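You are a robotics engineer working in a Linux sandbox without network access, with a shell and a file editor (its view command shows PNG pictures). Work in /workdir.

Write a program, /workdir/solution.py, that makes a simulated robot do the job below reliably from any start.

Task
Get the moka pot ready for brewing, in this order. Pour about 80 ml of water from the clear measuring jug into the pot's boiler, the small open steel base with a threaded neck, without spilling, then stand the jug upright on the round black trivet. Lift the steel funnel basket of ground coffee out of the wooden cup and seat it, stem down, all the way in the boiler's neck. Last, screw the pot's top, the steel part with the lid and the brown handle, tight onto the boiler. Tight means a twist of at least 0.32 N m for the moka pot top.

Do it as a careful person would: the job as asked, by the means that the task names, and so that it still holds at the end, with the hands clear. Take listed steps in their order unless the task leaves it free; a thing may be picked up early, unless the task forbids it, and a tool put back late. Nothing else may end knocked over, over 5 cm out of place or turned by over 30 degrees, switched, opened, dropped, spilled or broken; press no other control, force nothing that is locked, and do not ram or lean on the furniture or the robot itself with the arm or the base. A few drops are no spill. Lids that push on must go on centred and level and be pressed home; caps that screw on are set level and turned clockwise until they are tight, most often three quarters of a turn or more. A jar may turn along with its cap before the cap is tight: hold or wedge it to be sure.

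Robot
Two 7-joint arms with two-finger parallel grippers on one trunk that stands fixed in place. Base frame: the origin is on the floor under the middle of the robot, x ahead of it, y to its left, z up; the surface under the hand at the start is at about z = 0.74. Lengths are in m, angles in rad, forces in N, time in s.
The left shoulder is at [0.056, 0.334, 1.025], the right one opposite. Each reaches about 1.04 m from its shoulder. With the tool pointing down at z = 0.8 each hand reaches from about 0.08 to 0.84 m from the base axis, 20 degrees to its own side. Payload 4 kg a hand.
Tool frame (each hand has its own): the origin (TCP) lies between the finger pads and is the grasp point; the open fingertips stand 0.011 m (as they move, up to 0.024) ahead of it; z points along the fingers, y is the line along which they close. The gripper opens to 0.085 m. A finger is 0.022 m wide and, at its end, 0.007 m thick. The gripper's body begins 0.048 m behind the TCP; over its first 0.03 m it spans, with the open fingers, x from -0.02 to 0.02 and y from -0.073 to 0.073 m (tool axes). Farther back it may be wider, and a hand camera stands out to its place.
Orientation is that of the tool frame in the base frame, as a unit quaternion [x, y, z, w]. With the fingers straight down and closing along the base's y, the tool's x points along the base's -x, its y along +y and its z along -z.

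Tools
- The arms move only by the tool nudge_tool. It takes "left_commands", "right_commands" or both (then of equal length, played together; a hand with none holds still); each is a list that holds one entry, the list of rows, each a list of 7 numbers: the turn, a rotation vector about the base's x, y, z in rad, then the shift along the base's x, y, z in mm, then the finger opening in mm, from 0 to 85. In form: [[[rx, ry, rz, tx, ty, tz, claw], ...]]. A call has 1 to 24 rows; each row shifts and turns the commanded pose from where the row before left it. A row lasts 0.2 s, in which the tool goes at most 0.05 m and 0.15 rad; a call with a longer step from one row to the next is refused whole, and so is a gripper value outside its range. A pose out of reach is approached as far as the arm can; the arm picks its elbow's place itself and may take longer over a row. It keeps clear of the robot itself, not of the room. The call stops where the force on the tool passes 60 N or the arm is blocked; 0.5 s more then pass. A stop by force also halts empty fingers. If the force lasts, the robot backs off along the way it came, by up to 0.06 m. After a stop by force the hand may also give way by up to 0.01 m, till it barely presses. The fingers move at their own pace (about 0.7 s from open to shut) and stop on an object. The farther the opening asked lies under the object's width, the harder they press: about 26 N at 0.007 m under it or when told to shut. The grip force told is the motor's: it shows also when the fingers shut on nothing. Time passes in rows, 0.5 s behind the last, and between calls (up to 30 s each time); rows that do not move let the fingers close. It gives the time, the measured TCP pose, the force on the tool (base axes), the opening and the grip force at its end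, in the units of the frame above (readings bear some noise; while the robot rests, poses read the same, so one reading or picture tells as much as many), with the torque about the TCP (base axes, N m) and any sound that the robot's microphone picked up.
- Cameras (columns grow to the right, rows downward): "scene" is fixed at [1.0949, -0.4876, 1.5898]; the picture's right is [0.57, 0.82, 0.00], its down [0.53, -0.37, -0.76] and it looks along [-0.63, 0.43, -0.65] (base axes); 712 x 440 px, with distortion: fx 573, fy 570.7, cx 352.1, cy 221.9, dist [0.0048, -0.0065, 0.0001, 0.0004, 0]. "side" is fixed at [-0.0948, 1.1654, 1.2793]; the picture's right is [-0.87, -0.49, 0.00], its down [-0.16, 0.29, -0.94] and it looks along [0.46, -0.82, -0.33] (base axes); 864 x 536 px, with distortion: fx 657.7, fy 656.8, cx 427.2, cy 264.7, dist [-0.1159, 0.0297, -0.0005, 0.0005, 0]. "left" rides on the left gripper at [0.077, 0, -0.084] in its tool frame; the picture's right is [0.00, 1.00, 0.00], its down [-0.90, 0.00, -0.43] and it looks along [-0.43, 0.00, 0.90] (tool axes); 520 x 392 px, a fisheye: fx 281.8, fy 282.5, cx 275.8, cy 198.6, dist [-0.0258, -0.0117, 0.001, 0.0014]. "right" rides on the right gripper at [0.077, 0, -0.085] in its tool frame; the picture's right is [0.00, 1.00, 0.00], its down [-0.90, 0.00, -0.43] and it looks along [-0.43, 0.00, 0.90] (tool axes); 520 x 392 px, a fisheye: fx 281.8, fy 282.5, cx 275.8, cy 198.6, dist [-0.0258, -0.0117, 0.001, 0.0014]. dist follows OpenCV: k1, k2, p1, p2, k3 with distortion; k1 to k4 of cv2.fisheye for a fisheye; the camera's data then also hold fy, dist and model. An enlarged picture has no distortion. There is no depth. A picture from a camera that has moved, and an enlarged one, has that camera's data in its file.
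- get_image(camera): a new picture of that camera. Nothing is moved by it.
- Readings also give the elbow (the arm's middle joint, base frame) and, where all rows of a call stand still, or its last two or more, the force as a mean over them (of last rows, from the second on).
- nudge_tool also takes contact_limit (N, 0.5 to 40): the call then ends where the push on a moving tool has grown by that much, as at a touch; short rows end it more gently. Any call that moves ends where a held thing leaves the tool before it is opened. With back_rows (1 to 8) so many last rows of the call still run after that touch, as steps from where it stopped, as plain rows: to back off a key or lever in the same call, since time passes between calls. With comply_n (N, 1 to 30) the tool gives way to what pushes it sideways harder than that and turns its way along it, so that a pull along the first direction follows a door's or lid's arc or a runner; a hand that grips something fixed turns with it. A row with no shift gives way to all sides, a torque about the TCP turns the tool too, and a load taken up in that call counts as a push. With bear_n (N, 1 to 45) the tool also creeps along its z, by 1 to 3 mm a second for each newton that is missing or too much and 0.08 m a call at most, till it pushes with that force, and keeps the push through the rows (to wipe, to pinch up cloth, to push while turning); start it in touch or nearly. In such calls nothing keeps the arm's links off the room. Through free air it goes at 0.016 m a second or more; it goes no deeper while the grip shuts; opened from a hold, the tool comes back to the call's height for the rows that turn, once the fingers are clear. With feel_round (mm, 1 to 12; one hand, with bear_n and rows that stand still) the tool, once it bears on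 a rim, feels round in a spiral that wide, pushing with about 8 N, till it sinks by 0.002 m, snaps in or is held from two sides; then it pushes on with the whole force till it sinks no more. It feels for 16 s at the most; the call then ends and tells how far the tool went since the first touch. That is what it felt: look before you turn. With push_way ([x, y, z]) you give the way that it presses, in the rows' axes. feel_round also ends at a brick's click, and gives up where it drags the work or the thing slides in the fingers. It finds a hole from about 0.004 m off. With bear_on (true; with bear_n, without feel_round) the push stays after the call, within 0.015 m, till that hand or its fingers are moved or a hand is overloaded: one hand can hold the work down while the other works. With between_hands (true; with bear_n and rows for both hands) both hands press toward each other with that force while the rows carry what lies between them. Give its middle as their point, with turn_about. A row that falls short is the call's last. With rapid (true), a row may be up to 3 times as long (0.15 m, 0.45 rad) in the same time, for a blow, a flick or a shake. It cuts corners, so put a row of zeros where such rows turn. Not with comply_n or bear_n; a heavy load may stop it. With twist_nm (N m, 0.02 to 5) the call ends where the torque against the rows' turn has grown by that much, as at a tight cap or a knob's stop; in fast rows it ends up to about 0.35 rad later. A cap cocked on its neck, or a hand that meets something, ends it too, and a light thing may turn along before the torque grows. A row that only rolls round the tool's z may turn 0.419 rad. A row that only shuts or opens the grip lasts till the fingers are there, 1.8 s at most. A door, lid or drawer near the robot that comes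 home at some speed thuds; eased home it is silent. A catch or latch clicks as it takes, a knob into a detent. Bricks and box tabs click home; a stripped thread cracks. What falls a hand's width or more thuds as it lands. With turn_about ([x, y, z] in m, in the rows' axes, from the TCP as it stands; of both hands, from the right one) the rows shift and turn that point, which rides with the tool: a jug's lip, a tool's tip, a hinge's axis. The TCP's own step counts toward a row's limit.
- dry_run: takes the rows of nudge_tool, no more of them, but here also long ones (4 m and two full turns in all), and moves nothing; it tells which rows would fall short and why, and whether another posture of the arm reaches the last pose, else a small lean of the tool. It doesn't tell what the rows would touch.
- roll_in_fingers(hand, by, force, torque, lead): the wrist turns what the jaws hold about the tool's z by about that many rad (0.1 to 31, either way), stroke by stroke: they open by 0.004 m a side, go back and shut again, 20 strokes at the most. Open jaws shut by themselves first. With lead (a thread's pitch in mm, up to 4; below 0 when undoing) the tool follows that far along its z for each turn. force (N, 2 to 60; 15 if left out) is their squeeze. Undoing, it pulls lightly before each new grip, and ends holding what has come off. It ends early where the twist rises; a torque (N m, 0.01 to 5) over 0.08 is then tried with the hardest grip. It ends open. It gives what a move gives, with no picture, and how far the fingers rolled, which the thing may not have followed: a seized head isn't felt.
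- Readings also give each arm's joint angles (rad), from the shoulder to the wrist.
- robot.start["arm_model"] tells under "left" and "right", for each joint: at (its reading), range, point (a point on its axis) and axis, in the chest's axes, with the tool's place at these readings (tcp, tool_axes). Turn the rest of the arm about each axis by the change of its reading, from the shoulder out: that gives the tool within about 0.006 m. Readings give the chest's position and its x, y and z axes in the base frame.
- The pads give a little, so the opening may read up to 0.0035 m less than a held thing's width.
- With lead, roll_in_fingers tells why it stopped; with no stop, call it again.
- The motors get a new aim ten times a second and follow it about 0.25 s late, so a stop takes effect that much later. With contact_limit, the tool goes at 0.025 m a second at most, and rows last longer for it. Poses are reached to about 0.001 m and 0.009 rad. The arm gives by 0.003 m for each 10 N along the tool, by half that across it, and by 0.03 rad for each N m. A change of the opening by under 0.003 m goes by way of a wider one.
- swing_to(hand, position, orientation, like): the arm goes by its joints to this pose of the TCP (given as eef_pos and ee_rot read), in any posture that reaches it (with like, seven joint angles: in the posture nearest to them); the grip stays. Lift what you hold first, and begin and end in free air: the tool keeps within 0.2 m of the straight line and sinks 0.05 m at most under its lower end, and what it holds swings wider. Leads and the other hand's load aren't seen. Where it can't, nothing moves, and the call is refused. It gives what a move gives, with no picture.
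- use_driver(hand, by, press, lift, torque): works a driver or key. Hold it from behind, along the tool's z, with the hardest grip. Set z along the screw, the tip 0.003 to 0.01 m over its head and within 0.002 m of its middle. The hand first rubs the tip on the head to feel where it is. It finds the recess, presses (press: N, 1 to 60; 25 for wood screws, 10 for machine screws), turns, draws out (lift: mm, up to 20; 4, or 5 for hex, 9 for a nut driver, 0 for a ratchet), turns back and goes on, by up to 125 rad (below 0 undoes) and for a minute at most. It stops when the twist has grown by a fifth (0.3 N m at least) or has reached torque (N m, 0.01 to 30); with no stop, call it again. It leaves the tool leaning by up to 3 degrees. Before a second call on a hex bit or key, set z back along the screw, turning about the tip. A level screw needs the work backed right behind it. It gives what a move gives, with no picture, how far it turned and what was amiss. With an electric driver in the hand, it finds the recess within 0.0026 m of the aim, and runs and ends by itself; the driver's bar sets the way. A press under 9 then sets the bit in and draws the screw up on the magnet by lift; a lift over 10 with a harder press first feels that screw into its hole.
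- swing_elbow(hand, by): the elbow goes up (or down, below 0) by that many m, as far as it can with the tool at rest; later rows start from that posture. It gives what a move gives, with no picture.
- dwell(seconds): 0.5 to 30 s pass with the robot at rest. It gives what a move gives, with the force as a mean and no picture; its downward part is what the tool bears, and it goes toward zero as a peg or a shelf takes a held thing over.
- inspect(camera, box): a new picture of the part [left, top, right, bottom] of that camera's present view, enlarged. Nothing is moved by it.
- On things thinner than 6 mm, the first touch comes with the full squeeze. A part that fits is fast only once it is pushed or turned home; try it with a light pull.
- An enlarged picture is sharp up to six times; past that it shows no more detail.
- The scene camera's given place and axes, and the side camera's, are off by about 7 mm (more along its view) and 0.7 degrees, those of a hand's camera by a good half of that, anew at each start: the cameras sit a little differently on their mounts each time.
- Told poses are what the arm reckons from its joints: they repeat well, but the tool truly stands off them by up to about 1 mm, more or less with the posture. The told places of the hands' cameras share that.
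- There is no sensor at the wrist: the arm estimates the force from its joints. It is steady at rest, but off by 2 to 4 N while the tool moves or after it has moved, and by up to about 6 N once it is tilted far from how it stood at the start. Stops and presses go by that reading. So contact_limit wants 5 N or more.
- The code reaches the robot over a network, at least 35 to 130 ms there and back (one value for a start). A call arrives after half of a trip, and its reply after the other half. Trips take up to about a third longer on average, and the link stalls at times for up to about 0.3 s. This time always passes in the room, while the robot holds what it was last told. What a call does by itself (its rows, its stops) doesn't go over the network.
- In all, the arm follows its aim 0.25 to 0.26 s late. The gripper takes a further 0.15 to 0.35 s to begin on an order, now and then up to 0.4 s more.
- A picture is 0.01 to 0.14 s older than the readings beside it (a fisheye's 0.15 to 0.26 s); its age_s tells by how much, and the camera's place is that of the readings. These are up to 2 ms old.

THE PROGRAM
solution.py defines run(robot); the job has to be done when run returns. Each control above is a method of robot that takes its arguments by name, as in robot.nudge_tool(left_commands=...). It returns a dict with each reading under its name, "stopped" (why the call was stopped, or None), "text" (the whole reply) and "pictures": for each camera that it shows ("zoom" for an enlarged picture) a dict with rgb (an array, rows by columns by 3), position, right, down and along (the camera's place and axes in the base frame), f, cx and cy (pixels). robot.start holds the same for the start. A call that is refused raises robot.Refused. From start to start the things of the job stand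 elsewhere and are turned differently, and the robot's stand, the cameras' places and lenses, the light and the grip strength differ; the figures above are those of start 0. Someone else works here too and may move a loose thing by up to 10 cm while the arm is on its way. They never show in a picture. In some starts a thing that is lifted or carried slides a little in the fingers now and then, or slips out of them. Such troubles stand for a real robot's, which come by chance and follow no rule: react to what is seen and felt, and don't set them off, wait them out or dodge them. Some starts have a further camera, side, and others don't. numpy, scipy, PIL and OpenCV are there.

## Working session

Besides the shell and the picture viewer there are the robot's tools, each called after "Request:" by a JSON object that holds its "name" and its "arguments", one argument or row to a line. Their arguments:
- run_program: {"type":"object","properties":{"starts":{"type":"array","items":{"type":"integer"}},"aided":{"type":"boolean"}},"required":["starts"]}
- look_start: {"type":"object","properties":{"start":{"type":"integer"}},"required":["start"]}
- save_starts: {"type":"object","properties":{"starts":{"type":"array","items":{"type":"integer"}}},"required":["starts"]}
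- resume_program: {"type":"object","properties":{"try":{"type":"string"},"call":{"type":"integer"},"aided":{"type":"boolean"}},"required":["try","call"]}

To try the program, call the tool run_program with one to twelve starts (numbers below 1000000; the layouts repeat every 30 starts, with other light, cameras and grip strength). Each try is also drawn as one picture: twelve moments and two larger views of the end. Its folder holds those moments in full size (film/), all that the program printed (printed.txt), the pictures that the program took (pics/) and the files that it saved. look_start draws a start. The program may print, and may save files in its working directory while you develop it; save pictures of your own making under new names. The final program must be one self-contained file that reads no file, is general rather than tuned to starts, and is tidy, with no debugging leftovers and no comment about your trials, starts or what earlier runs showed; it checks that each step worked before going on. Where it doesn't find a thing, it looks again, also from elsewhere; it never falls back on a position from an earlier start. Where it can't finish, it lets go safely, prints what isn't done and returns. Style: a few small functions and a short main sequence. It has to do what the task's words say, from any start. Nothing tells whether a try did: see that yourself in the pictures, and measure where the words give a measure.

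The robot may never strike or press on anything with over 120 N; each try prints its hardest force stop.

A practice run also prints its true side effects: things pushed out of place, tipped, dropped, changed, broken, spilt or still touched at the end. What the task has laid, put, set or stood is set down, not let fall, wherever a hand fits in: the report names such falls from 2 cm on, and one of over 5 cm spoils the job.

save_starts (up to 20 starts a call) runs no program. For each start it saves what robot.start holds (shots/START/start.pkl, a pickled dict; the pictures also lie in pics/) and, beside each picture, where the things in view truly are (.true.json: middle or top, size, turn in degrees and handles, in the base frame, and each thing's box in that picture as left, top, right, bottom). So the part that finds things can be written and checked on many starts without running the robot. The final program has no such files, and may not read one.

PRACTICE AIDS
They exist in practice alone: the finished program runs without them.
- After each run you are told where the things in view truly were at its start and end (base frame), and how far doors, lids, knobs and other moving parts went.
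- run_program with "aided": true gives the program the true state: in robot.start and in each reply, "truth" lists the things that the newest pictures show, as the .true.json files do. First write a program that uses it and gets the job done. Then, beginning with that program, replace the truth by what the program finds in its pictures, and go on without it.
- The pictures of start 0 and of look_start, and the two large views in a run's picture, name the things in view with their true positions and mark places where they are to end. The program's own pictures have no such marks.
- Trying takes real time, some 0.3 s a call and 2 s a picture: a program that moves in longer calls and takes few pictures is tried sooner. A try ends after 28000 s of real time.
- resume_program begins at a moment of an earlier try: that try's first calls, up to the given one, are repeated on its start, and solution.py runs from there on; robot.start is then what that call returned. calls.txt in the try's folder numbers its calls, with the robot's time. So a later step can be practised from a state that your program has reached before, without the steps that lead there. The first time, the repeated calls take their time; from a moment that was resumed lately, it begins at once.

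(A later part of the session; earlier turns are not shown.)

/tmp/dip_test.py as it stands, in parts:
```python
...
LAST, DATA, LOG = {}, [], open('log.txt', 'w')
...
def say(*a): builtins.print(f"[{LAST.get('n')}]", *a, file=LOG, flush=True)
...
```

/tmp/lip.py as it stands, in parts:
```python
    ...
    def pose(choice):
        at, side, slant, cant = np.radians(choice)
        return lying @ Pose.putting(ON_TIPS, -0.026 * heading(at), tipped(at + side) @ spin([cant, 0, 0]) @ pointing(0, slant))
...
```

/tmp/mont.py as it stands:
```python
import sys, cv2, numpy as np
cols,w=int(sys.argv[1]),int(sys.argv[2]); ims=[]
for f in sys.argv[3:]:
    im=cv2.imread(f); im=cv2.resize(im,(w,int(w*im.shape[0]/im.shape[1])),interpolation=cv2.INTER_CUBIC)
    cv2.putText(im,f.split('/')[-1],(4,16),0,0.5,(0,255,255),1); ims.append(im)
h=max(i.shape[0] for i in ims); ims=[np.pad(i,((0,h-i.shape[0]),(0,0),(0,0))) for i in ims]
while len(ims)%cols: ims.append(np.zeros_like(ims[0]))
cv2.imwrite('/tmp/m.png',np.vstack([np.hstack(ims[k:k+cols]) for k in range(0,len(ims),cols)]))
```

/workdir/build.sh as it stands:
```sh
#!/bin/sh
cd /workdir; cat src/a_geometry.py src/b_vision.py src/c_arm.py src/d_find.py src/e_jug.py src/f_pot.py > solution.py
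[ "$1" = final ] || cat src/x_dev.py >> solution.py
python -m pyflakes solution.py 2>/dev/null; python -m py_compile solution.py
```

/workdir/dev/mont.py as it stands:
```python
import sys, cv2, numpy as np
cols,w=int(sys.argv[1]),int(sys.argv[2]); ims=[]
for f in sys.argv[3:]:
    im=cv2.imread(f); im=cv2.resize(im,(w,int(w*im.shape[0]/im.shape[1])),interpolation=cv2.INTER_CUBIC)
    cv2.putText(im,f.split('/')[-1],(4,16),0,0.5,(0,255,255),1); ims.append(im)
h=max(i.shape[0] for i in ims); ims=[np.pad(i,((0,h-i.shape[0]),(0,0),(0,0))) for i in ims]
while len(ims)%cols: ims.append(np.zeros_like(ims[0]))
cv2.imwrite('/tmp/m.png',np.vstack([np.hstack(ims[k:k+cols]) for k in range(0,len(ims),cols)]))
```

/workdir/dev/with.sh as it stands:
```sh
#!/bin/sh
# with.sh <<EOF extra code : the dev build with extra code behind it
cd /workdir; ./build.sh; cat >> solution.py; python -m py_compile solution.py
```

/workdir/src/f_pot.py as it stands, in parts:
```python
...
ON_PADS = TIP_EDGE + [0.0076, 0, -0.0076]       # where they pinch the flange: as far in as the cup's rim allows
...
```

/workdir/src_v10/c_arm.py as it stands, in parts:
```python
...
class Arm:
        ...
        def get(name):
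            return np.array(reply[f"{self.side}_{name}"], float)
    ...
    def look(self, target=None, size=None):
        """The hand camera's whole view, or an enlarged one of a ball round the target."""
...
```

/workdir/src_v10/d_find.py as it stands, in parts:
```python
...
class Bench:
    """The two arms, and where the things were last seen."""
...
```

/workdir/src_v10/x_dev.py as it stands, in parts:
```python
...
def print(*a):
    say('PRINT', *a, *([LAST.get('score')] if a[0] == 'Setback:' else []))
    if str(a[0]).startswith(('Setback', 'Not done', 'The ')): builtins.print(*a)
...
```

Request:
{"name": "run_program", "arguments": {
  "starts": [1036,1037,1038,1039,1040,1041,1042,1043,1044,1045,1046,1047]
}}

```text
start 1036: the program ran to its end; ended at 362 s after 235 calls; force stops 0; side effects: none; picture: runs/066_start1036/film.png
truly, at the start (base frame, m): measuring jug middle [0.463, -0.327, 0.812], turned 178.0 degrees; moka boiler middle [0.539, 0.064, 0.771], turned 128.0 degrees; trivet top [0.58, 0.424, 0.754], turned -78.0 degrees; coffee funnel basket middle [0.842, 0.104, 0.8], turned -33.0 degrees; moka boiler neck top [0.541, 0.062, 0.746], turned -106.0 degrees; moka pot lid middle [0.63, -0.15, 0.836], turned to -0.0 degrees (shut 0.0, open 112.0); trivet middle [0.58, 0.424, 0.747], turned -78.0 degrees; moka pot top middle [0.63, -0.131, 0.787], turned -90.0 degrees; jar lid middle [0.831, 0.208, 0.863], turned 8.0 degrees; steel measuring spoon middle [0.637, -0.333, 0.743], turned 75.0 degrees
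truly, at the end (base frame, m): measuring jug middle [0.563, 0.428, 0.827], turned 164.0 degrees; moka boiler middle [0.557, 0.069, 0.771], turned 33.0 degrees; trivet top [0.58, 0.424, 0.754], turned -78.0 degrees; coffee funnel basket middle [0.554, 0.067, 0.775], turned -115.0 degrees; moka boiler neck top [0.554, 0.067, 0.746], turned 160.0 degrees
truly, parts that move: moka pot lid turns from 0 (shut) to 112 (open) degrees: -0 at the start, -0 to -0 on the way, -0 at the end; frother switch slides from 0 (shut) to 8 (open) mm: 0 at the start, 0 to 0 on the way, 0 at the end; frother whisk turns from 0 (shut) to 360 (open) degrees: -0 at the start, -0 to -0 on the way, -0 at the end; mill crank turns from 0 (shut) to 360 (open) degrees: -0 at the start, -0 to -0 on the way, -0 at the end
The boiler holds about 85 ml of water.
The moka pot is ready.

start 1037: the program ran to its end; ended at 441 s after 254 calls; force stops 0; side effects: none; picture: runs/066_start1037/film.png
truly, at the start (base frame, m): measuring jug middle [0.396, -0.262, 0.812], turned -7.0 degrees; moka boiler middle [0.435, -0.11, 0.771], turned -105.0 degrees; trivet top [0.436, 0.477, 0.754], turned 32.0 degrees; coffee funnel basket middle [0.792, 0.054, 0.8], turned -33.0 degrees; moka boiler neck top [0.436, -0.107, 0.746], turned 21.0 degrees; moka pot lid middle [0.58, -0.2, 0.836], turned to -0.0 degrees (shut 0.0, open 112.0); moka pot top middle [0.58, -0.181, 0.787], turned -90.0 degrees; steel measuring spoon middle [0.587, -0.383, 0.743], turned 75.0 degrees; tall tumbler middle [0.76, -0.36, 0.798], turned -90.0 degrees; teaspoon middle [0.645, -0.49, 0.747], turned -80.0 degrees; espresso cup middle [0.73, -0.47, 0.768], turned -120.0 degrees; jar lid middle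 [0.781, 0.158, 0.863], turned 8.0 degrees; battery milk frother middle [0.575, -0.599, 0.753], turned -90.0 degrees; frother switch middle [0.575, -0.61, 0.769], slid to 0.0 (shut 0.0, open 0.008)
truly, at the end (base frame, m): measuring jug middle [0.426, 0.474, 0.827], turned -176.0 degrees; moka boiler middle [0.436, -0.098, 0.771], turned -175.0 degrees; trivet top [0.436, 0.477, 0.754], turned 32.0 degrees; coffee funnel basket middle [0.44, -0.098, 0.775], turned -90.0 degrees; moka boiler neck top [0.44, -0.098, 0.746], turned -49.0 degrees
truly, parts that move: moka pot lid turns from 0 (shut) to 112 (open) degrees: -0 at the start, -0 to -0 on the way, -0 at the end; frother switch slides from 0 (shut) to 8 (open) mm: 0 at the start, 0 to 0 on the way, 0 at the end; mill crank turns from 0 (shut) to 360 (open) degrees: -0 at the start, -0 to -0 on the way, -0 at the end
The boiler holds about 83 ml of water.
The moka pot is ready.

start 1038: the program ran to its end; ended at 511 s after 297 calls; force stops 0; side effects: none; picture: runs/066_start1038/film.png
truly, at the start (base frame, m): measuring jug middle [0.326, -0.367, 0.812], turned 77.0 degrees; moka boiler middle [0.308, -0.15, 0.771], turned 5.0 degrees; trivet top [0.342, 0.202, 0.754], turned -112.0 degrees; coffee funnel basket middle [0.792, 0.054, 0.8], turned -33.0 degrees; moka boiler neck top [0.305, -0.15, 0.746], turned 132.0 degrees; moka pot lid middle [0.58, -0.2, 0.836], turned to -0.0 degrees (shut 0.0, open 112.0); trivet middle [0.342, 0.202, 0.747], turned -112.0 degrees; moka pot top middle [0.58, -0.181, 0.787], turned -90.0 degrees; jar lid middle [0.781, 0.158, 0.863], turned 8.0 degrees; steel measuring spoon middle [0.587, -0.383, 0.743], turned 75.0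 degrees; coffee bean jar middle [0.781, 0.158, 0.805], turned 8.0 degrees; wooden grounds cup middle [0.787, 0.051, 0.778], turned -70.0 degrees
truly, at the end (base frame, m): measuring jug middle [0.325, 0.199, 0.827], turned -144.0 degrees; moka boiler middle [0.31, -0.146, 0.771], turned -63.0 degrees; trivet top [0.342, 0.202, 0.754], turned -112.0 degrees; coffee funnel basket middle [0.308, -0.143, 0.775], turned 12.0 degrees; moka boiler neck top [0.309, -0.143, 0.746], turned 63.0 degrees
truly, parts that move: moka pot lid turns from 0 (shut) to 112 (open) degrees: -0 at the start, -0 to -0 on the way, -0 at the end; frother switch slides from 0 (shut) to 8 (open) mm: 0 at the start, 0 to 0 on the way, 0 at the end; mill crank turns from 0 (shut) to 360 (open) degrees: -0 at the start, -0 to -0 on the way, -0 at the end
The boiler holds about 76 ml of water.
Setback: the funnel is not in the fingers
Setback: lost sight of the funnel
The moka pot is ready.

start 1039: the program ran to its end; ended at 464 s after 293 calls; force stops 0; side effects: none; picture: runs/066_start1039/film.png
truly, at the start (base frame, m): measuring jug middle [0.382, -0.485, 0.812], turned 129.0 degrees; moka boiler middle [0.409, -0.054, 0.771], turned 134.0 degrees; trivet top [0.356, 0.273, 0.754], turned -38.0 degrees; coffee funnel basket middle [0.792, 0.054, 0.8], turned -33.0 degrees; moka boiler neck top [0.411, -0.056, 0.746], turned -99.0 degrees; moka pot lid middle [0.58, -0.2, 0.836], turned to -0.0 degrees (shut 0.0, open 112.0); trivet middle [0.356, 0.273, 0.747], turned -38.0 degrees; moka pot top middle [0.58, -0.181, 0.787], turned -90.0 degrees; jar lid middle [0.781, 0.158, 0.863], turned 8.0 degrees; coffee bean jar middle [0.781, 0.158,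 0.805], turned 8.0 degrees; steel measuring spoon middle [0.587, -0.383, 0.743], turned 75.0 degrees
truly, at the end (base frame, m): measuring jug middle [0.342, 0.27, 0.827], turned -173.0 degrees; moka boiler middle [0.423, -0.048, 0.771], turned 43.0 degrees; trivet top [0.356, 0.273, 0.754], turned -38.0 degrees; coffee funnel basket middle [0.42, -0.05, 0.775], turned -103.0 degrees; moka boiler neck top [0.42, -0.05, 0.746], turned 170.0 degrees
truly, parts that move: moka pot lid turns from 0 (shut) to 112 (open) degrees: -0 at the start, -0 to -0 on the way, -0 at the end; frother switch slides from 0 (shut) to 8 (open) mm: 0 at the start, 0 to 0 on the way, 0 at the end; frother whisk turns from 0 (shut) to 360 (open) degrees: -0 at the start, -0 to -0 on the way, -0 at the end; mill crank turns from 0 (shut) to 360 (open) degrees: -0 at the start, -0 to -0 on the way, -0 at the end
The boiler holds about 79 ml of water.
Setback: the top has slid far in the fingers
Setback: the top is not in the fingers
Setback: the top has slid far in the fingers
The moka pot is ready.

start 1040: the program ran to its end; ended at 401 s after 235 calls; force stops 0; side effects: none; picture: runs/066_start1040/film.png
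truly, at the start (base frame, m): measuring jug middle [0.412, -0.278, 0.812], turned -10.0 degrees; moka boiler middle [0.417, -0.015, 0.771], turned -4.0 degrees; trivet top [0.35, 0.446, 0.754], turned -87.0 degrees; coffee funnel basket middle [0.792, 0.104, 0.8], turned -33.0 degrees; moka boiler neck top [0.414, -0.015, 0.746], turned 123.0 degrees; moka pot lid middle [0.58, -0.15, 0.836], turned to -0.0 degrees (shut 0.0, open 112.0); jar lid middle [0.781, 0.208, 0.863], turned 8.0 degrees; moka pot top middle [0.58, -0.131, 0.787], turned -90.0 degrees; coffee bean jar middle [0.781, 0.208, 0.805], turned 8.0 degrees; trivet middle [0.35, 0.446, 0.747], turned -87.0 degrees; wooden grounds cup middle [0.787, 0.101, 0.778], turned -70.0 degrees; steel measuring spoon middle [0.587, -0.333, 0.743], turned 75.0 degrees
truly, at the end (base frame, m): measuring jug middle [0.334, 0.445, 0.827], turned -172.0 degrees; moka boiler middle [0.427, -0.011, 0.771], turned -69.0 degrees; trivet top [0.35, 0.446, 0.754], turned -87.0 degrees; coffee funnel basket middle [0.425, -0.007, 0.775], turned -74.0 degrees; moka boiler neck top [0.426, -0.008, 0.746], turned 58.0 degrees
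truly, parts that move: moka pot lid turns from 0 (shut) to 112 (open) degrees: -0 at the start, -0 to -0 on the way, -0 at the end; frother switch slides from 0 (shut) to 8 (open) mm: 0 at the start, 0 to 0 on the way, 0 at the end; frother whisk turns from 0 (shut) to 360 (open) degrees: -0 at the start, -0 to -0 on the way, -0 at the end; mill crank turns from 0 (shut) to 360 (open) degrees: -0 at the start, -0 to -0 on the way, -0 at the end
The boiler holds about 80 ml of water.
The moka pot is ready.

start 1041: the program ran to its end; ended at 411 s after 238 calls; force stops 0; side effects: none; picture: runs/066_start1041/film.png
truly, at the start (base frame, m): measuring jug middle [0.363, -0.308, 0.812], turned 8.0 degrees; moka boiler middle [0.368, -0.063, 0.771], turned 41.0 degrees; trivet top [0.43, 0.327, 0.754], turned 173.0 degrees; coffee funnel basket middle [0.792, 0.054, 0.8], turned -33.0 degrees; moka boiler neck top [0.366, -0.065, 0.746], turned 168.0 degrees; moka pot lid middle [0.58, -0.2, 0.836], turned to -0.0 degrees (shut 0.0, open 112.0); moka pot top middle [0.58, -0.181, 0.787], turned -90.0 degrees; steel measuring spoon middle [0.587, -0.383, 0.743], turned 75.0 degrees; tall tumbler middle [0.76, -0.36, 0.798], turned -90.0 degrees; teaspoon middle [0.645, -0.49, 0.747], turned -80.0 degrees; espresso cup middle [0.73, -0.47, 0.768], turned -120.0 degrees; battery milk frother middle [0.575, -0.599, 0.753], turned -90.0 degrees; frother switch middle [0.575, -0.61, 0.769], slid to 0.0 (shut 0.0, open 0.008)
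truly, at the end (base frame, m): measuring jug middle [0.417, 0.32, 0.827], turned -158.0 degrees; moka boiler middle [0.379, -0.058, 0.771], turned -31.0 degrees; trivet top [0.43, 0.327, 0.754], turned 173.0 degrees; coffee funnel basket middle [0.376, -0.057, 0.775], turned -77.0 degrees; moka boiler neck top [0.376, -0.056, 0.746], turned 95.0 degrees
truly, parts that move: moka pot lid turns from 0 (shut) to 112 (open) degrees: -0 at the start, -0 to -0 on the way, -0 at the end; frother switch slides from 0 (shut) to 8 (open) mm: 0 at the start, 0 to 0 on the way, 0 at the end; mill crank turns from 0 (shut) to 360 (open) degrees: -0 at the start, -0 to -0 on the way, -0 at the end
The boiler holds about 80 ml of water.
The moka pot is ready.

start 1042: the program ran to its end; ended at 414 s after 243 calls; force stops 0; side effects: none; picture: runs/066_start1042/film.png
truly, at the start (base frame, m): measuring jug middle [0.378, -0.39, 0.812], turned 44.0 degrees; moka boiler middle [0.345, 0.198, 0.771], turned 145.0 degrees; trivet top [0.442, 0.459, 0.754], turned -114.0 degrees; coffee funnel basket middle [0.792, 0.154, 0.8], turned -33.0 degrees; moka boiler neck top [0.348, 0.196, 0.746], turned -88.0 degrees; moka pot lid middle [0.58, -0.1, 0.836], turned to -0.0 degrees (shut 0.0, open 112.0); moka pot top middle [0.58, -0.081, 0.787], turned -90.0 degrees; trivet middle [0.442, 0.459, 0.747], turned -114.0 degrees; steel measuring spoon middle [0.587, -0.283, 0.743], turned 75.0 degrees; jar lid middle [0.781, 0.258, 0.863], turned 8.0 degrees; coffee bean jar middle [0.781, 0.258, 0.805], turned 8.0 degrees; tall tumbler middle [0.76, -0.26, 0.798], turned -90.0 degrees
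truly, at the end (base frame, m): measuring jug middle [0.433, 0.472, 0.827], turned 155.0 degrees; moka boiler middle [0.362, 0.211, 0.771], turned 48.0 degrees; trivet top [0.442, 0.459, 0.754], turned -114.0 degrees; coffee funnel basket middle [0.359, 0.208, 0.775], turned -100.0 degrees; moka boiler neck top [0.359, 0.208, 0.746], turned 175.0 degrees
truly, parts that move: moka pot lid turns from 0 (shut) to 112 (open) degrees: -0 at the start, -0 to -0 on the way, -0 at the end; frother switch slides from 0 (shut) to 8 (open) mm: 0 at the start, 0 to 0 on the way, 0 at the end; frother whisk turns from 0 (shut) to 360 (open) degrees: -0 at the start, -0 to -0 on the way, -0 at the end; mill crank turns from 0 (shut) to 360 (open) degrees: -0 at the start, -0 to -0 on the way, -0 at the end
The boiler holds about 79 ml of water.
The moka pot is ready.

start 1043: the program ran to its end; ended at 428 s after 260 calls; force stops 0; side effects: none; picture: runs/066_start1043/film.png
truly, at the start (base frame, m): measuring jug middle [0.464, -0.444, 0.812], turned -80.0 degrees; moka boiler middle [0.393, 0.04, 0.771], turned 152.0 degrees; trivet top [0.478, 0.334, 0.754], turned 126.0 degrees; coffee funnel basket middle [0.842, 0.104, 0.8], turned -33.0 degrees; moka boiler neck top [0.396, 0.039, 0.746], turned -82.0 degrees; moka pot lid middle [0.63, -0.15, 0.836], turned to -0.0 degrees (shut 0.0, open 112.0); moka pot top middle [0.63, -0.131, 0.787], turned -90.0 degrees; trivet middle [0.478, 0.334, 0.747], turned 126.0 degrees; steel measuring spoon middle [0.637, -0.333, 0.743], turned 75.0 degrees
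truly, at the end (base frame, m): measuring jug middle [0.463, 0.342, 0.827], turned 150.0 degrees; moka boiler middle [0.407, 0.049, 0.771], turned 103.0 degrees; trivet top [0.478, 0.334, 0.754], turned 126.0 degrees; coffee funnel basket middle [0.408, 0.046, 0.775], turned -45.0 degrees; moka boiler neck top [0.408, 0.046, 0.746], turned -131.0 degrees
truly, parts that move: moka pot lid turns from 0 (shut) to 112 (open) degrees: -0 at the start, -0 to -0 on the way, -0 at the end; frother switch slides from 0 (shut) to 8 (open) mm: 0 at the start, 0 to 0 on the way, 0 at the end; frother whisk turns from 0 (shut) to 360 (open) degrees: -0 at the start, -0 to -0 on the way, -0 at the end; mill crank turns from 0 (shut) to 360 (open) degrees: -0 at the start, -0 to -0 on the way, -0 at the end
The boiler holds about 81 ml of water.
The moka pot is ready.

start 1044: the program ran to its end; ended at 414 s after 261 calls; force stops 0; side effects: none; picture: runs/066_start1044/film.png
truly, at the start (base frame, m): measuring jug middle [0.36, -0.204, 0.812], turned 160.0 degrees; moka boiler middle [0.438, 0.153, 0.771], turned -120.0 degrees; trivet top [0.419, 0.334, 0.754], turned 131.0 degrees; coffee funnel basket middle [0.792, 0.104, 0.8], turned -33.0 degrees; moka boiler neck top [0.44, 0.156, 0.746], turned 7.0 degrees; trivet middle [0.419, 0.334, 0.747], turned 131.0 degrees; moka pot lid middle [0.58, -0.15, 0.836], turned to -0.0 degrees (shut 0.0, open 112.0); moka pot top middle [0.58, -0.131, 0.787], turned -90.0 degrees
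truly, at the end (base frame, m): measuring jug middle [0.404, 0.328, 0.827], turned -177.0 degrees; moka boiler middle [0.447, 0.17, 0.771], turned 170.0 degrees; trivet top [0.419, 0.334, 0.754], turned 131.0 degrees; coffee funnel basket middle [0.45, 0.169, 0.775], turned -78.0 degrees; moka boiler neck top [0.451, 0.17, 0.746], turned -63.0 degrees
truly, parts that move: moka pot lid turns from 0 (shut) to 112 (open) degrees: -0 at the start, -0 to -0 on the way, -0 at the end; frother switch slides from 0 (shut) to 8 (open) mm: 0 at the start, 0 to 0 on the way, 0 at the end; mill crank turns from 0 (shut) to 360 (open) degrees: -0 at the start, -0 to -0 on the way, -0 at the end
The boiler holds about 84 ml of water.
The moka pot is ready.

start 1045: the program ran to its end; ended at 439 s after 248 calls; force stops 0; side effects: none; picture: runs/066_start1045/film.png
truly, at the start (base frame, m): measuring jug middle [0.391, -0.459, 0.812], turned -22.0 degrees; moka boiler middle [0.44, -0.111, 0.771], turned -13.0 degrees; trivet top [0.441, 0.154, 0.754], turned -77.0 degrees; coffee funnel basket middle [0.792, 0.054, 0.8], turned -33.0 degrees; moka boiler neck top [0.437, -0.11, 0.746], turned 113.0 degrees; moka pot lid middle [0.58, -0.2, 0.836], turned to -0.0 degrees (shut 0.0, open 112.0); trivet middle [0.441, 0.154, 0.747], turned -77.0 degrees; moka pot top middle [0.58, -0.181, 0.787], turned -90.0 degrees; steel measuring spoon middle [0.587, -0.383, 0.743], turned 75.0 degrees; jar lid middle [0.781, 0.158, 0.863], turned 8.0 degrees; tall tumbler middle [0.76, -0.36, 0.798], turned -90.0 degrees; coffee bean jar middle [0.781, 0.158, 0.805], turned 8.0 degrees; teaspoon middle [0.645, -0.49, 0.747], turned -80.0 degrees; espresso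 cup middle [0.73, -0.47, 0.768], turned -120.0 degrees; wooden grounds cup middle [0.787, 0.051, 0.778], turned -70.0 degrees
truly, at the end (base frame, m): measuring jug middle [0.425, 0.154, 0.827], turned -178.0 degrees; moka boiler middle [0.446, -0.106, 0.771], turned -85.0 degrees; trivet top [0.441, 0.154, 0.754], turned -77.0 degrees; coffee funnel basket middle [0.445, -0.103, 0.775], turned -92.0 degrees; moka boiler neck top [0.446, -0.103, 0.746], turned 41.0 degrees
truly, parts that move: moka pot lid turns from 0 (shut) to 112 (open) degrees: -0 at the start, -0 to -0 on the way, -0 at the end; frother switch slides from 0 (shut) to 8 (open) mm: 0 at the start, 0 to 0 on the way, 0 at the end; frother whisk turns from 0 (shut) to 360 (open) degrees: -0 at the start, -0 to -0 on the way, -0 at the end; mill crank turns from 0 (shut) to 360 (open) degrees: -0 at the start, -0 to -0 on the way, -0 at the end
The boiler holds about 83 ml of water.
The moka pot is ready.

start 1046: the program ran to its end; ended at 374 s after 226 calls; force stops 0; side effects: none; picture: runs/066_start1046/film.png
truly, at the start (base frame, m): measuring jug middle [0.39, -0.363, 0.812], turned 177.0 degrees; moka boiler middle [0.302, 0.103, 0.771], turned -14.0 degrees; trivet top [0.398, 0.481, 0.754], turned 74.0 degrees; coffee funnel basket middle [0.742, 0.154, 0.8], turned -33.0 degrees; moka boiler neck top [0.299, 0.104, 0.746], turned 113.0 degrees; moka pot lid middle [0.53, -0.1, 0.836], turned to -0.0 degrees (shut 0.0, open 112.0); moka pot top middle [0.53, -0.081, 0.787], turned -90.0 degrees; jar lid middle [0.731, 0.258, 0.863], turned 8.0 degrees; trivet middle [0.398, 0.481, 0.747], turned 74.0 degrees; coffee bean jar middle [0.731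, 0.258, 0.805], turned 8.0 degrees; steel measuring spoon middle [0.537, -0.282, 0.743], turned 75.0 degrees; wooden grounds cup middle [0.737, 0.151, 0.778], turned -70.0 degrees; tall tumbler middle [0.71, -0.26, 0.798], turned -90.0 degrees
truly, at the end (base frame, m): measuring jug middle [0.383, 0.474, 0.827], turned -158.0 degrees; moka boiler middle [0.307, 0.109, 0.771], turned -80.0 degrees; trivet top [0.398, 0.481, 0.754], turned 74.0 degrees; coffee funnel basket middle [0.307, 0.111, 0.775], turned -60.0 degrees; moka boiler neck top [0.307, 0.112, 0.746], turned 47.0 degrees; trivet middle [0.398, 0.481, 0.747], turned 74.0 degrees
truly, parts that move: moka pot lid turns from 0 (shut) to 112 (open) degrees: -0 at the start, -0 to -0 on the way, -0 at the end; frother switch slides from 0 (shut) to 8 (open) mm: 0 at the start, 0 to 0 on the way, 0 at the end; frother whisk turns from 0 (shut) to 360 (open) degrees: -0 at the start, -0 to -0 on the way, -0 at the end; mill crank turns from 0 (shut) to 360 (open) degrees: -0 at the start, -0 to -0 on the way, -0 at the end
The boiler holds about 82 ml of water.
The moka pot is ready.

start 1047: the program ran to its end; ended at 421 s after 236 calls; force stops 0; side effects: none; picture: runs/066_start1047/film.png
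truly, at the start (base frame, m): measuring jug middle [0.431, -0.354, 0.812], turned 43.0 degrees; moka boiler middle [0.385, -0.104, 0.771], turned 28.0 degrees; trivet top [0.428, 0.199, 0.754], turned 108.0 degrees; coffee funnel basket middle [0.792, 0.154, 0.8], turned -33.0 degrees; moka boiler neck top [0.382, -0.105, 0.746], turned 155.0 degrees; trivet middle [0.428, 0.199, 0.747], turned 108.0 degrees; moka pot lid middle [0.58, -0.1, 0.836], turned to -0.0 degrees (shut 0.0, open 112.0); moka pot top middle [0.58, -0.081, 0.787], turned -90.0 degrees; jar lid middle [0.781, 0.258, 0.863], turned 8.0 degrees; steel measuring spoon middle [0.587, -0.283, 0.743], turned 75.0 degrees
truly, at the end (base frame, m): measuring jug middle [0.418, 0.211, 0.827], turned 144.0 degrees; moka boiler middle [0.391, -0.102, 0.771], turned -45.0 degrees; trivet top [0.428, 0.199, 0.754], turned 108.0 degrees; coffee funnel basket middle [0.389, -0.1, 0.775], turned -77.0 degrees; moka boiler neck top [0.389, -0.1, 0.746], turned 82.0 degrees
truly, parts that move: moka pot lid turns from 0 (shut) to 112 (open) degrees: -0 at the start, -0 to -0 on the way, -0 at the end; frother switch slides from 0 (shut) to 8 (open) mm: 0 at the start, 0 to 0 on the way, 0 at the end; frother whisk turns from 0 (shut) to 360 (open) degrees: -0 at the start, -0 to -0 on the way, -0 at the end; mill crank turns from 0 (shut) to 360 (open) degrees: -0 at the start, -0 to -0 on the way, -0 at the end
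The boiler holds about 76 ml of water.
The moka pot is ready.
```

```bash
cd /workdir && F=""; G=""; for s in $(seq 1036 1047); do P=runs/066_start$s/pics; L=$(ls $P/*_zoom.png | tail -2 | head -1); cp $L /tmp/e_$s.png; F="$F /tmp/e_$s.png"; cp runs/066_start$s/film/11_*.png /tmp/f_$s.png; G="$G /tmp/f_$s.png"; done; python dev/mont.py 6 240 $F; cp /tmp/m.png /tmp/m1.png; python dev/mont.py 4 400 $G; cp /tmp/m.png /tmp/m2.png; ls runs/066_start1038/pics | grep png | sed 's/.png//' | tr '\n' ' ' | cut -c600-; echo; ls runs/066_start1039/pics | grep png | sed 's/.png//' | tr '\n' ' ' | cut -c600-
```

```text
200_zoom 217_zoom 218_right 219_zoom 223_zoom 227_zoom 231_zoom 232_zoom 236_zoom 237_zoom 240_zoom 243_zoom 246_zoom 247_zoom 250_zoom 254_zoom 258_zoom 264_zoom 267_zoom 271_zoom 274_zoom 275_zoom 277_zoom 281_zoom 283_zoom 289_zoom 292_zoom 311_zoom 314_zoom 

90_zoom 191_zoom 194_zoom 195_zoom 198_zoom 202_zoom 206_zoom 212_zoom 215_zoom 219_zoom 222_zoom 223_zoom 227_zoom 238_zoom 239_right 240_zoom 245_zoom 248_zoom 252_zoom 255_zoom 256_zoom 259_zoom 273_zoom 276_zoom 281_zoom 284_zoom 285_zoom 287_zoom 290_zoom 305_zoom 308_zoom 
```

View /tmp/m1.png

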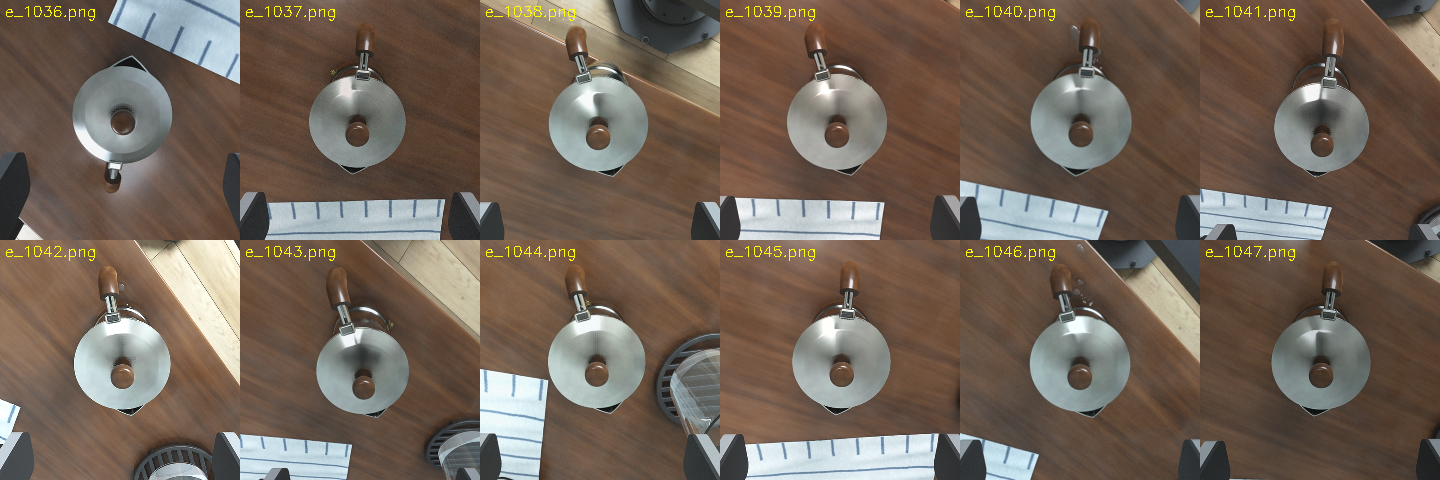

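View /tmp/m2.png

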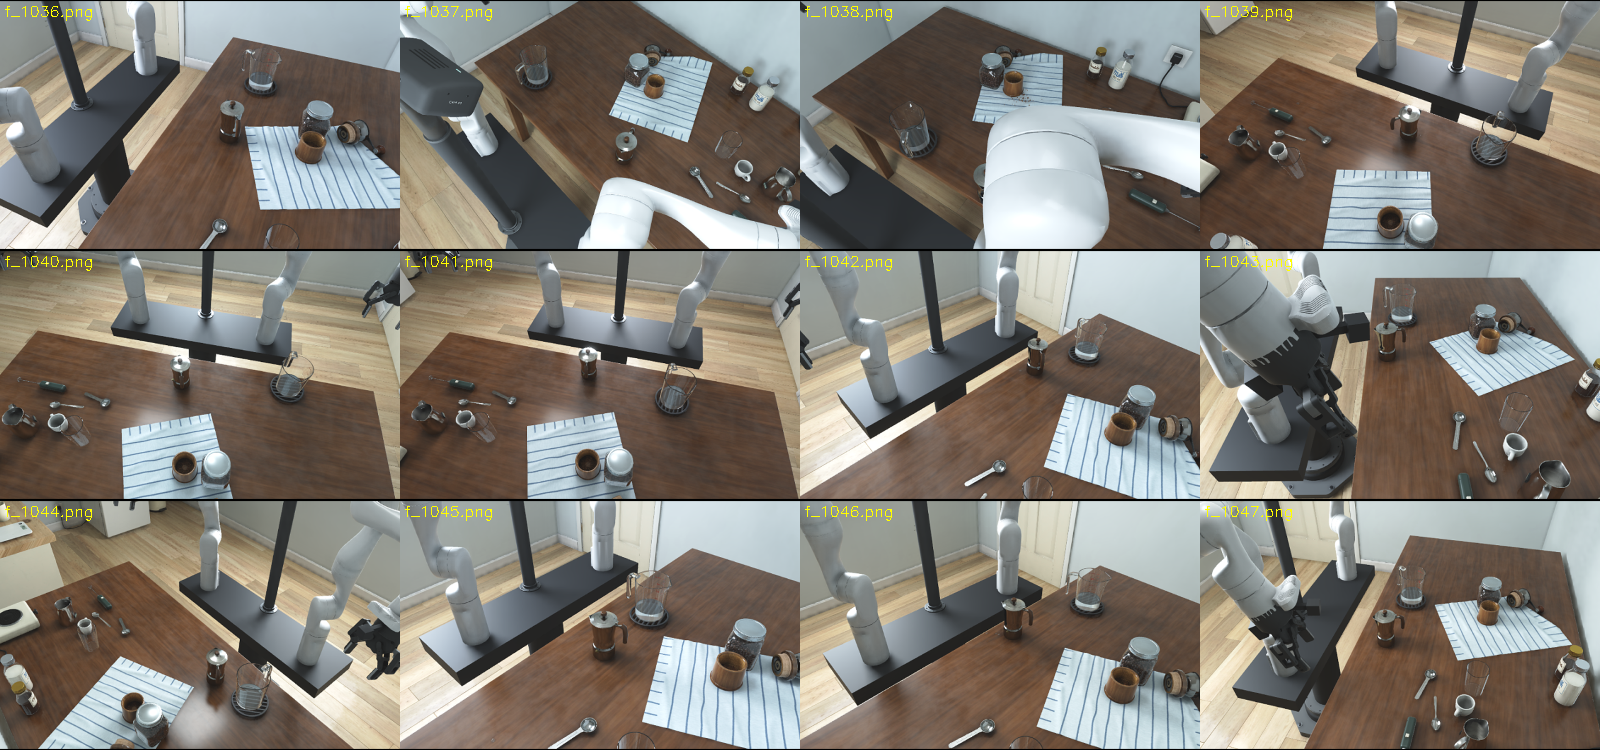

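```bash
cd /workdir && A=runs/066_start1038/pics; B=runs/066_start1039/pics; python - <<'EOF'
import cv2,glob
im=cv2.imread(glob.glob('/workdir/runs/066_start1038/film/11_*.png')[0]); print(im.shape)
h,w=im.shape[:2]; cv2.imwrite('/tmp/c1038.png',im[int(.18*h):int(.52*h),int(.42*w):int(.42*w)+int(.34*h)])
EOF
python dev/mont.py 5 320 $A/200_zoom.png $A/217_zoom.png $A/218_right.png $A/227_zoom.png /tmp/c1038.png $A/258_zoom.png $A/271_zoom.png /tmp/e_1046.png /tmp/e_1040.png /tmp/e_1042.png $B/219_zoom.png $B/222_zoom.png $B/223_zoom.png $B/227_zoom.png $B/238_zoom.png $B/240_zoom.png $B/252_zoom.png $B/256_zoom.png $B/259_zoom.png $B/273_zoom.png
```

```text
(400, 640, 3)
```

View /tmp/m.png

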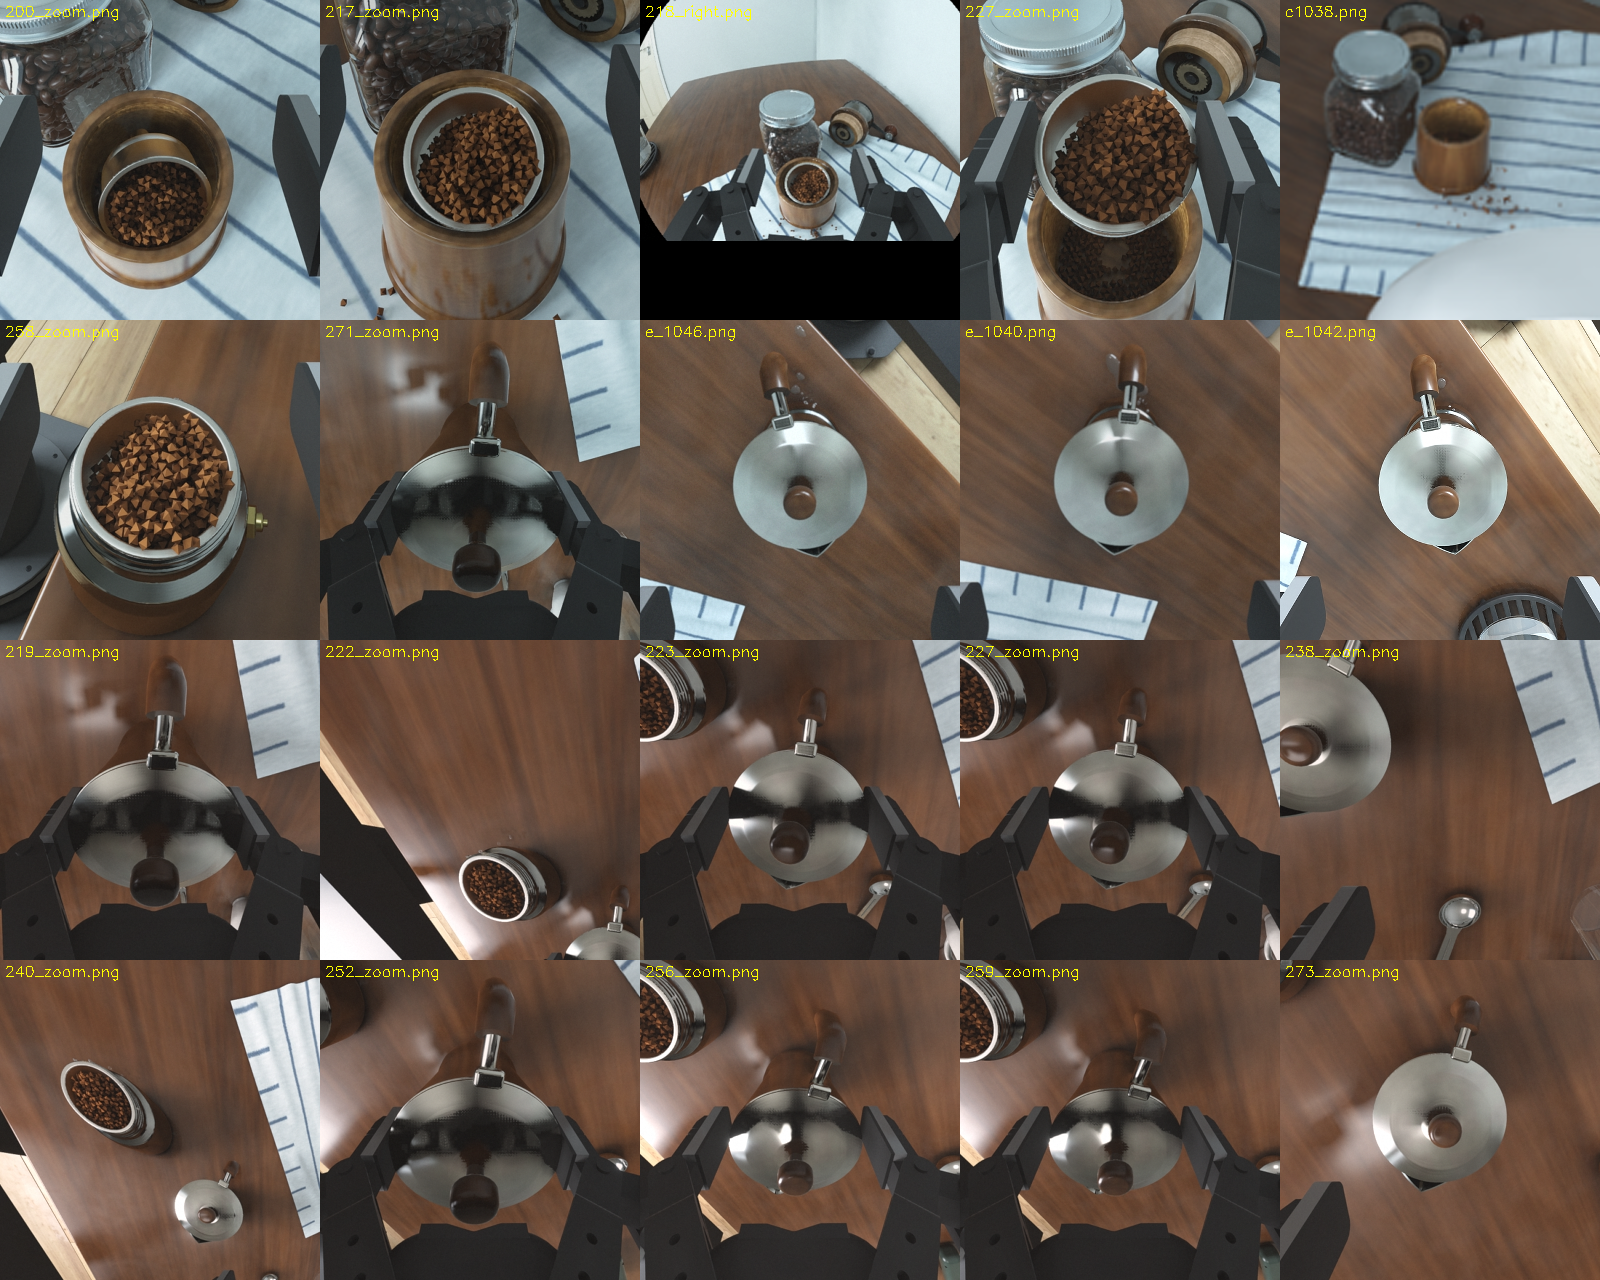

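```bash
cd /workdir && sed -n 150,200p runs/066_start1038/calls.txt | awk '{printf "%s:%s:%s  ", $1,$2,substr($4,1,5)}'; ls runs/066_start1038/pics | grep png | sed 's/.png//' | tr '\n' ' ' | cut -c400-640; cat > dev/harness_peek.py <<'EOF'
class Proxy:
    def __init__(self, robot):
        self.r = robot
        self.start = dict(robot.dwell(seconds=0.5))
        self.start['pictures'] = {s: robot.get_image(camera=s)['pictures'][s] for s in ('left', 'right')}
    def __getattr__(self, n): return getattr(self.r, n)
def _run(robot):
    say(robot.start['text'])
    b = Bench(Proxy(robot)); a = b.right
    say('pose', a.pose.p, 'w', a.width)
    v = a.look(a.pose @ ON_PADS, 0.05)
    say(LAST.get('coffee funnel basket'))
EOF
dev/with.sh < dev/harness_peek.py
```

```text
150:264.1:inspe  151:265.6:nudge  152:276.8:swing  153:278.1:nudge  154:278.2:inspe  155:278.6:dry_r  156:281.1:nudge  157:281.1:inspe  158:283.4:nudge  159:284.5:nudge  160:286.6:nudge  161:287.4:nudge  162:288.3:nudge  163:289.5:nudge  164:291.0:nudge  165:292.3:nudge  166:293.4:swing  167:294.7:nudge  168:294.8:inspe  169:295.0:get_i  170:295.2:inspe  171:295.4:inspe  172:296.1:dry_r  173:302.1:nudge  174:304.1:nudge  175:305.2:nudge  176:311.0:nudge  177:313.5:nudge  178:314.7:nudge  179:316.2:nudge  180:317.0:nudge  181:317.9:nudge  182:319.5:nudge  183:321.0:nudge  184:322.3:nudge  185:324.5:swing  186:325.9:nudge  187:325.9:inspe  188:326.2:get_i  189:326.3:inspe  190:326.6:dry_r  191:329.4:nudge  192:329.4:inspe  193:331.6:nudge  194:333.0:nudge  195:334.7:nudge  196:334.8:inspe  197:335.7:dry_r  198:341.1:nudge  199:343.1:nudge  200:343.1:inspe  128_zoom 130_zoom 131_zoom 133_zoom 135_zoom 137_zoom 139_zoom 142_zoom 144_zoom 145_zoom 147_zoom 150_zoom 157_zoom 169_zoom 174_zoom 175_right 177_zoom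 182_zoom 185_zoom 197_zoom 198_right 199_zoom 200_zoom 217_zoom 218_right 219_zoom 223_
```

Request:
{"name": "resume_program", "arguments": {
  "try": "066_start1038",
  "call": 159,
  "aided": true
}}

```text
start 1038: the program ran to its end; ended at 286 s after 4 calls; force stops 0; side effects: moka basket is still touched; picture: runs/067_start1038/film.png
truly, at the start (base frame, m): measuring jug middle [0.326, -0.367, 0.812], turned 77.0 degrees; moka boiler middle [0.308, -0.15, 0.771], turned 5.0 degrees; trivet top [0.342, 0.202, 0.754], turned -112.0 degrees; coffee funnel basket middle [0.792, 0.054, 0.8], turned -33.0 degrees; moka boiler neck top [0.305, -0.15, 0.746], turned 132.0 degrees; moka pot lid middle [0.58, -0.2, 0.836], turned to -0.0 degrees (shut 0.0, open 112.0); trivet middle [0.342, 0.202, 0.747], turned -112.0 degrees; moka pot top middle [0.58, -0.181, 0.787], turned -90.0 degrees; jar lid middle [0.781, 0.158, 0.863], turned 8.0 degrees; steel measuring spoon middle [0.587, -0.383, 0.743], turned 75.0 degrees; coffee bean jar middle [0.781, 0.158, 0.805], turned 8.0 degrees; wooden grounds cup middle [0.787, 0.051, 0.778], turned -70.0 degrees
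truly, at the end (base frame, m): measuring jug middle [0.325, 0.199, 0.827], turned -144.0 degrees; moka boiler middle [0.308, -0.15, 0.771], turned 5.0 degrees; trivet top [0.342, 0.202, 0.754], turned -112.0 degrees; coffee funnel basket middle [0.792, 0.054, 0.8], turned -33.0 degrees; moka boiler neck top [0.305, -0.15, 0.746], turned 132.0 degrees; wooden grounds cup middle [0.787, 0.051, 0.778], turned -70.0 degrees; striped tea towel middle [0.834, 0.029, 0.741], its own corners [[0.543, 0.096, 0.741], [0.69, -0.231, 0.741], [1.134, -0.029, 0.741], [0.85, 0.152, 0.741]], 92% lying open; jar lid middle [0.781, 0.158, 0.863], turned 8.0 degrees; coffee bean jar middle [0.781, 0.158, 0.805], turned 8.0 degrees; coffee mill head middle [0.914, 0.183, 0.784], turned 130.0 degrees; mill crank middle [1.005, 0.166, 0.76], turned to -0.0 degrees (shut 0.0, open 360.0); moka pot top middle [0.58, -0.181, 0.787], turned -90.0 degrees; moka pot lid middle [0.58, -0.2, 0.836], turned to -0.0 degrees (shut 0.0, open 112.0); lid middle [1.08, -0.21, 0.873], turned -102.0 degrees; chocolate syrup bottle middle [1.08, -0.21, 0.809], turned -102.0 degrees; tall tumbler middle [0.76, -0.36, 0.798], turned -90.0 degrees
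truly, parts that move: moka pot lid turns from 0 (shut) to 112 (open) degrees: -0 at the start, -0 to -0 on the way, -0 at the end; frother switch slides from 0 (shut) to 8 (open) mm: 0 at the start, 0 to 0 on the way, 0 at the end; mill crank turns from 0 (shut) to 360 (open) degrees: -0 at the start, -0 to -0 on the way, -0 at the end
```

```bash
cd /workdir && cut -c1-200 runs/067_start1038/log.txt | grep -v "^left\|^chest"; A=runs/066_start1038/pics; python dev/mont.py 3 480 $A/185_zoom.png $(ls runs/067_start1038/pics/*zoom.png | tail -1) $A/197_zoom.png
```

```text
[None] clock: 284.5
right_eef_pos: [0.794, 0.048, 0.837]
right_ee_rot: [0.752, 0.431, 0.432, -0.25]
right_wrist_force: [0.4, 1.4, 2.3]
right_mean force: [0.57, 1.56, 2.43]
right_ft_torque: [-0.22, -0.24, 0.19]
right_grip_width: 0.0547
right_gripper_force: 29.9
right_joint angles: [0.182, 1.145, -0.122, 1.152, 1.628, -0.606, -1.054]
right_elbow: [0.4381, -0.266, 1.199]
right joints allow a turn about the tool's z of: [1.92, -4.887]
[None] pose [0.794 0.048 0.837] w 0.0547
[1] {'name': 'coffee funnel basket', 'centre': [0.792, 0.054, 0.8], 'size': [0.055, 0.055, 0.058], 'yaw': -33.0, 'tilt': 12, 'foot_top_z': [0.764, 0.836]}
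[1] spent {'inspect': array([1.    , 2.1566])} cpu 1.579474925
```

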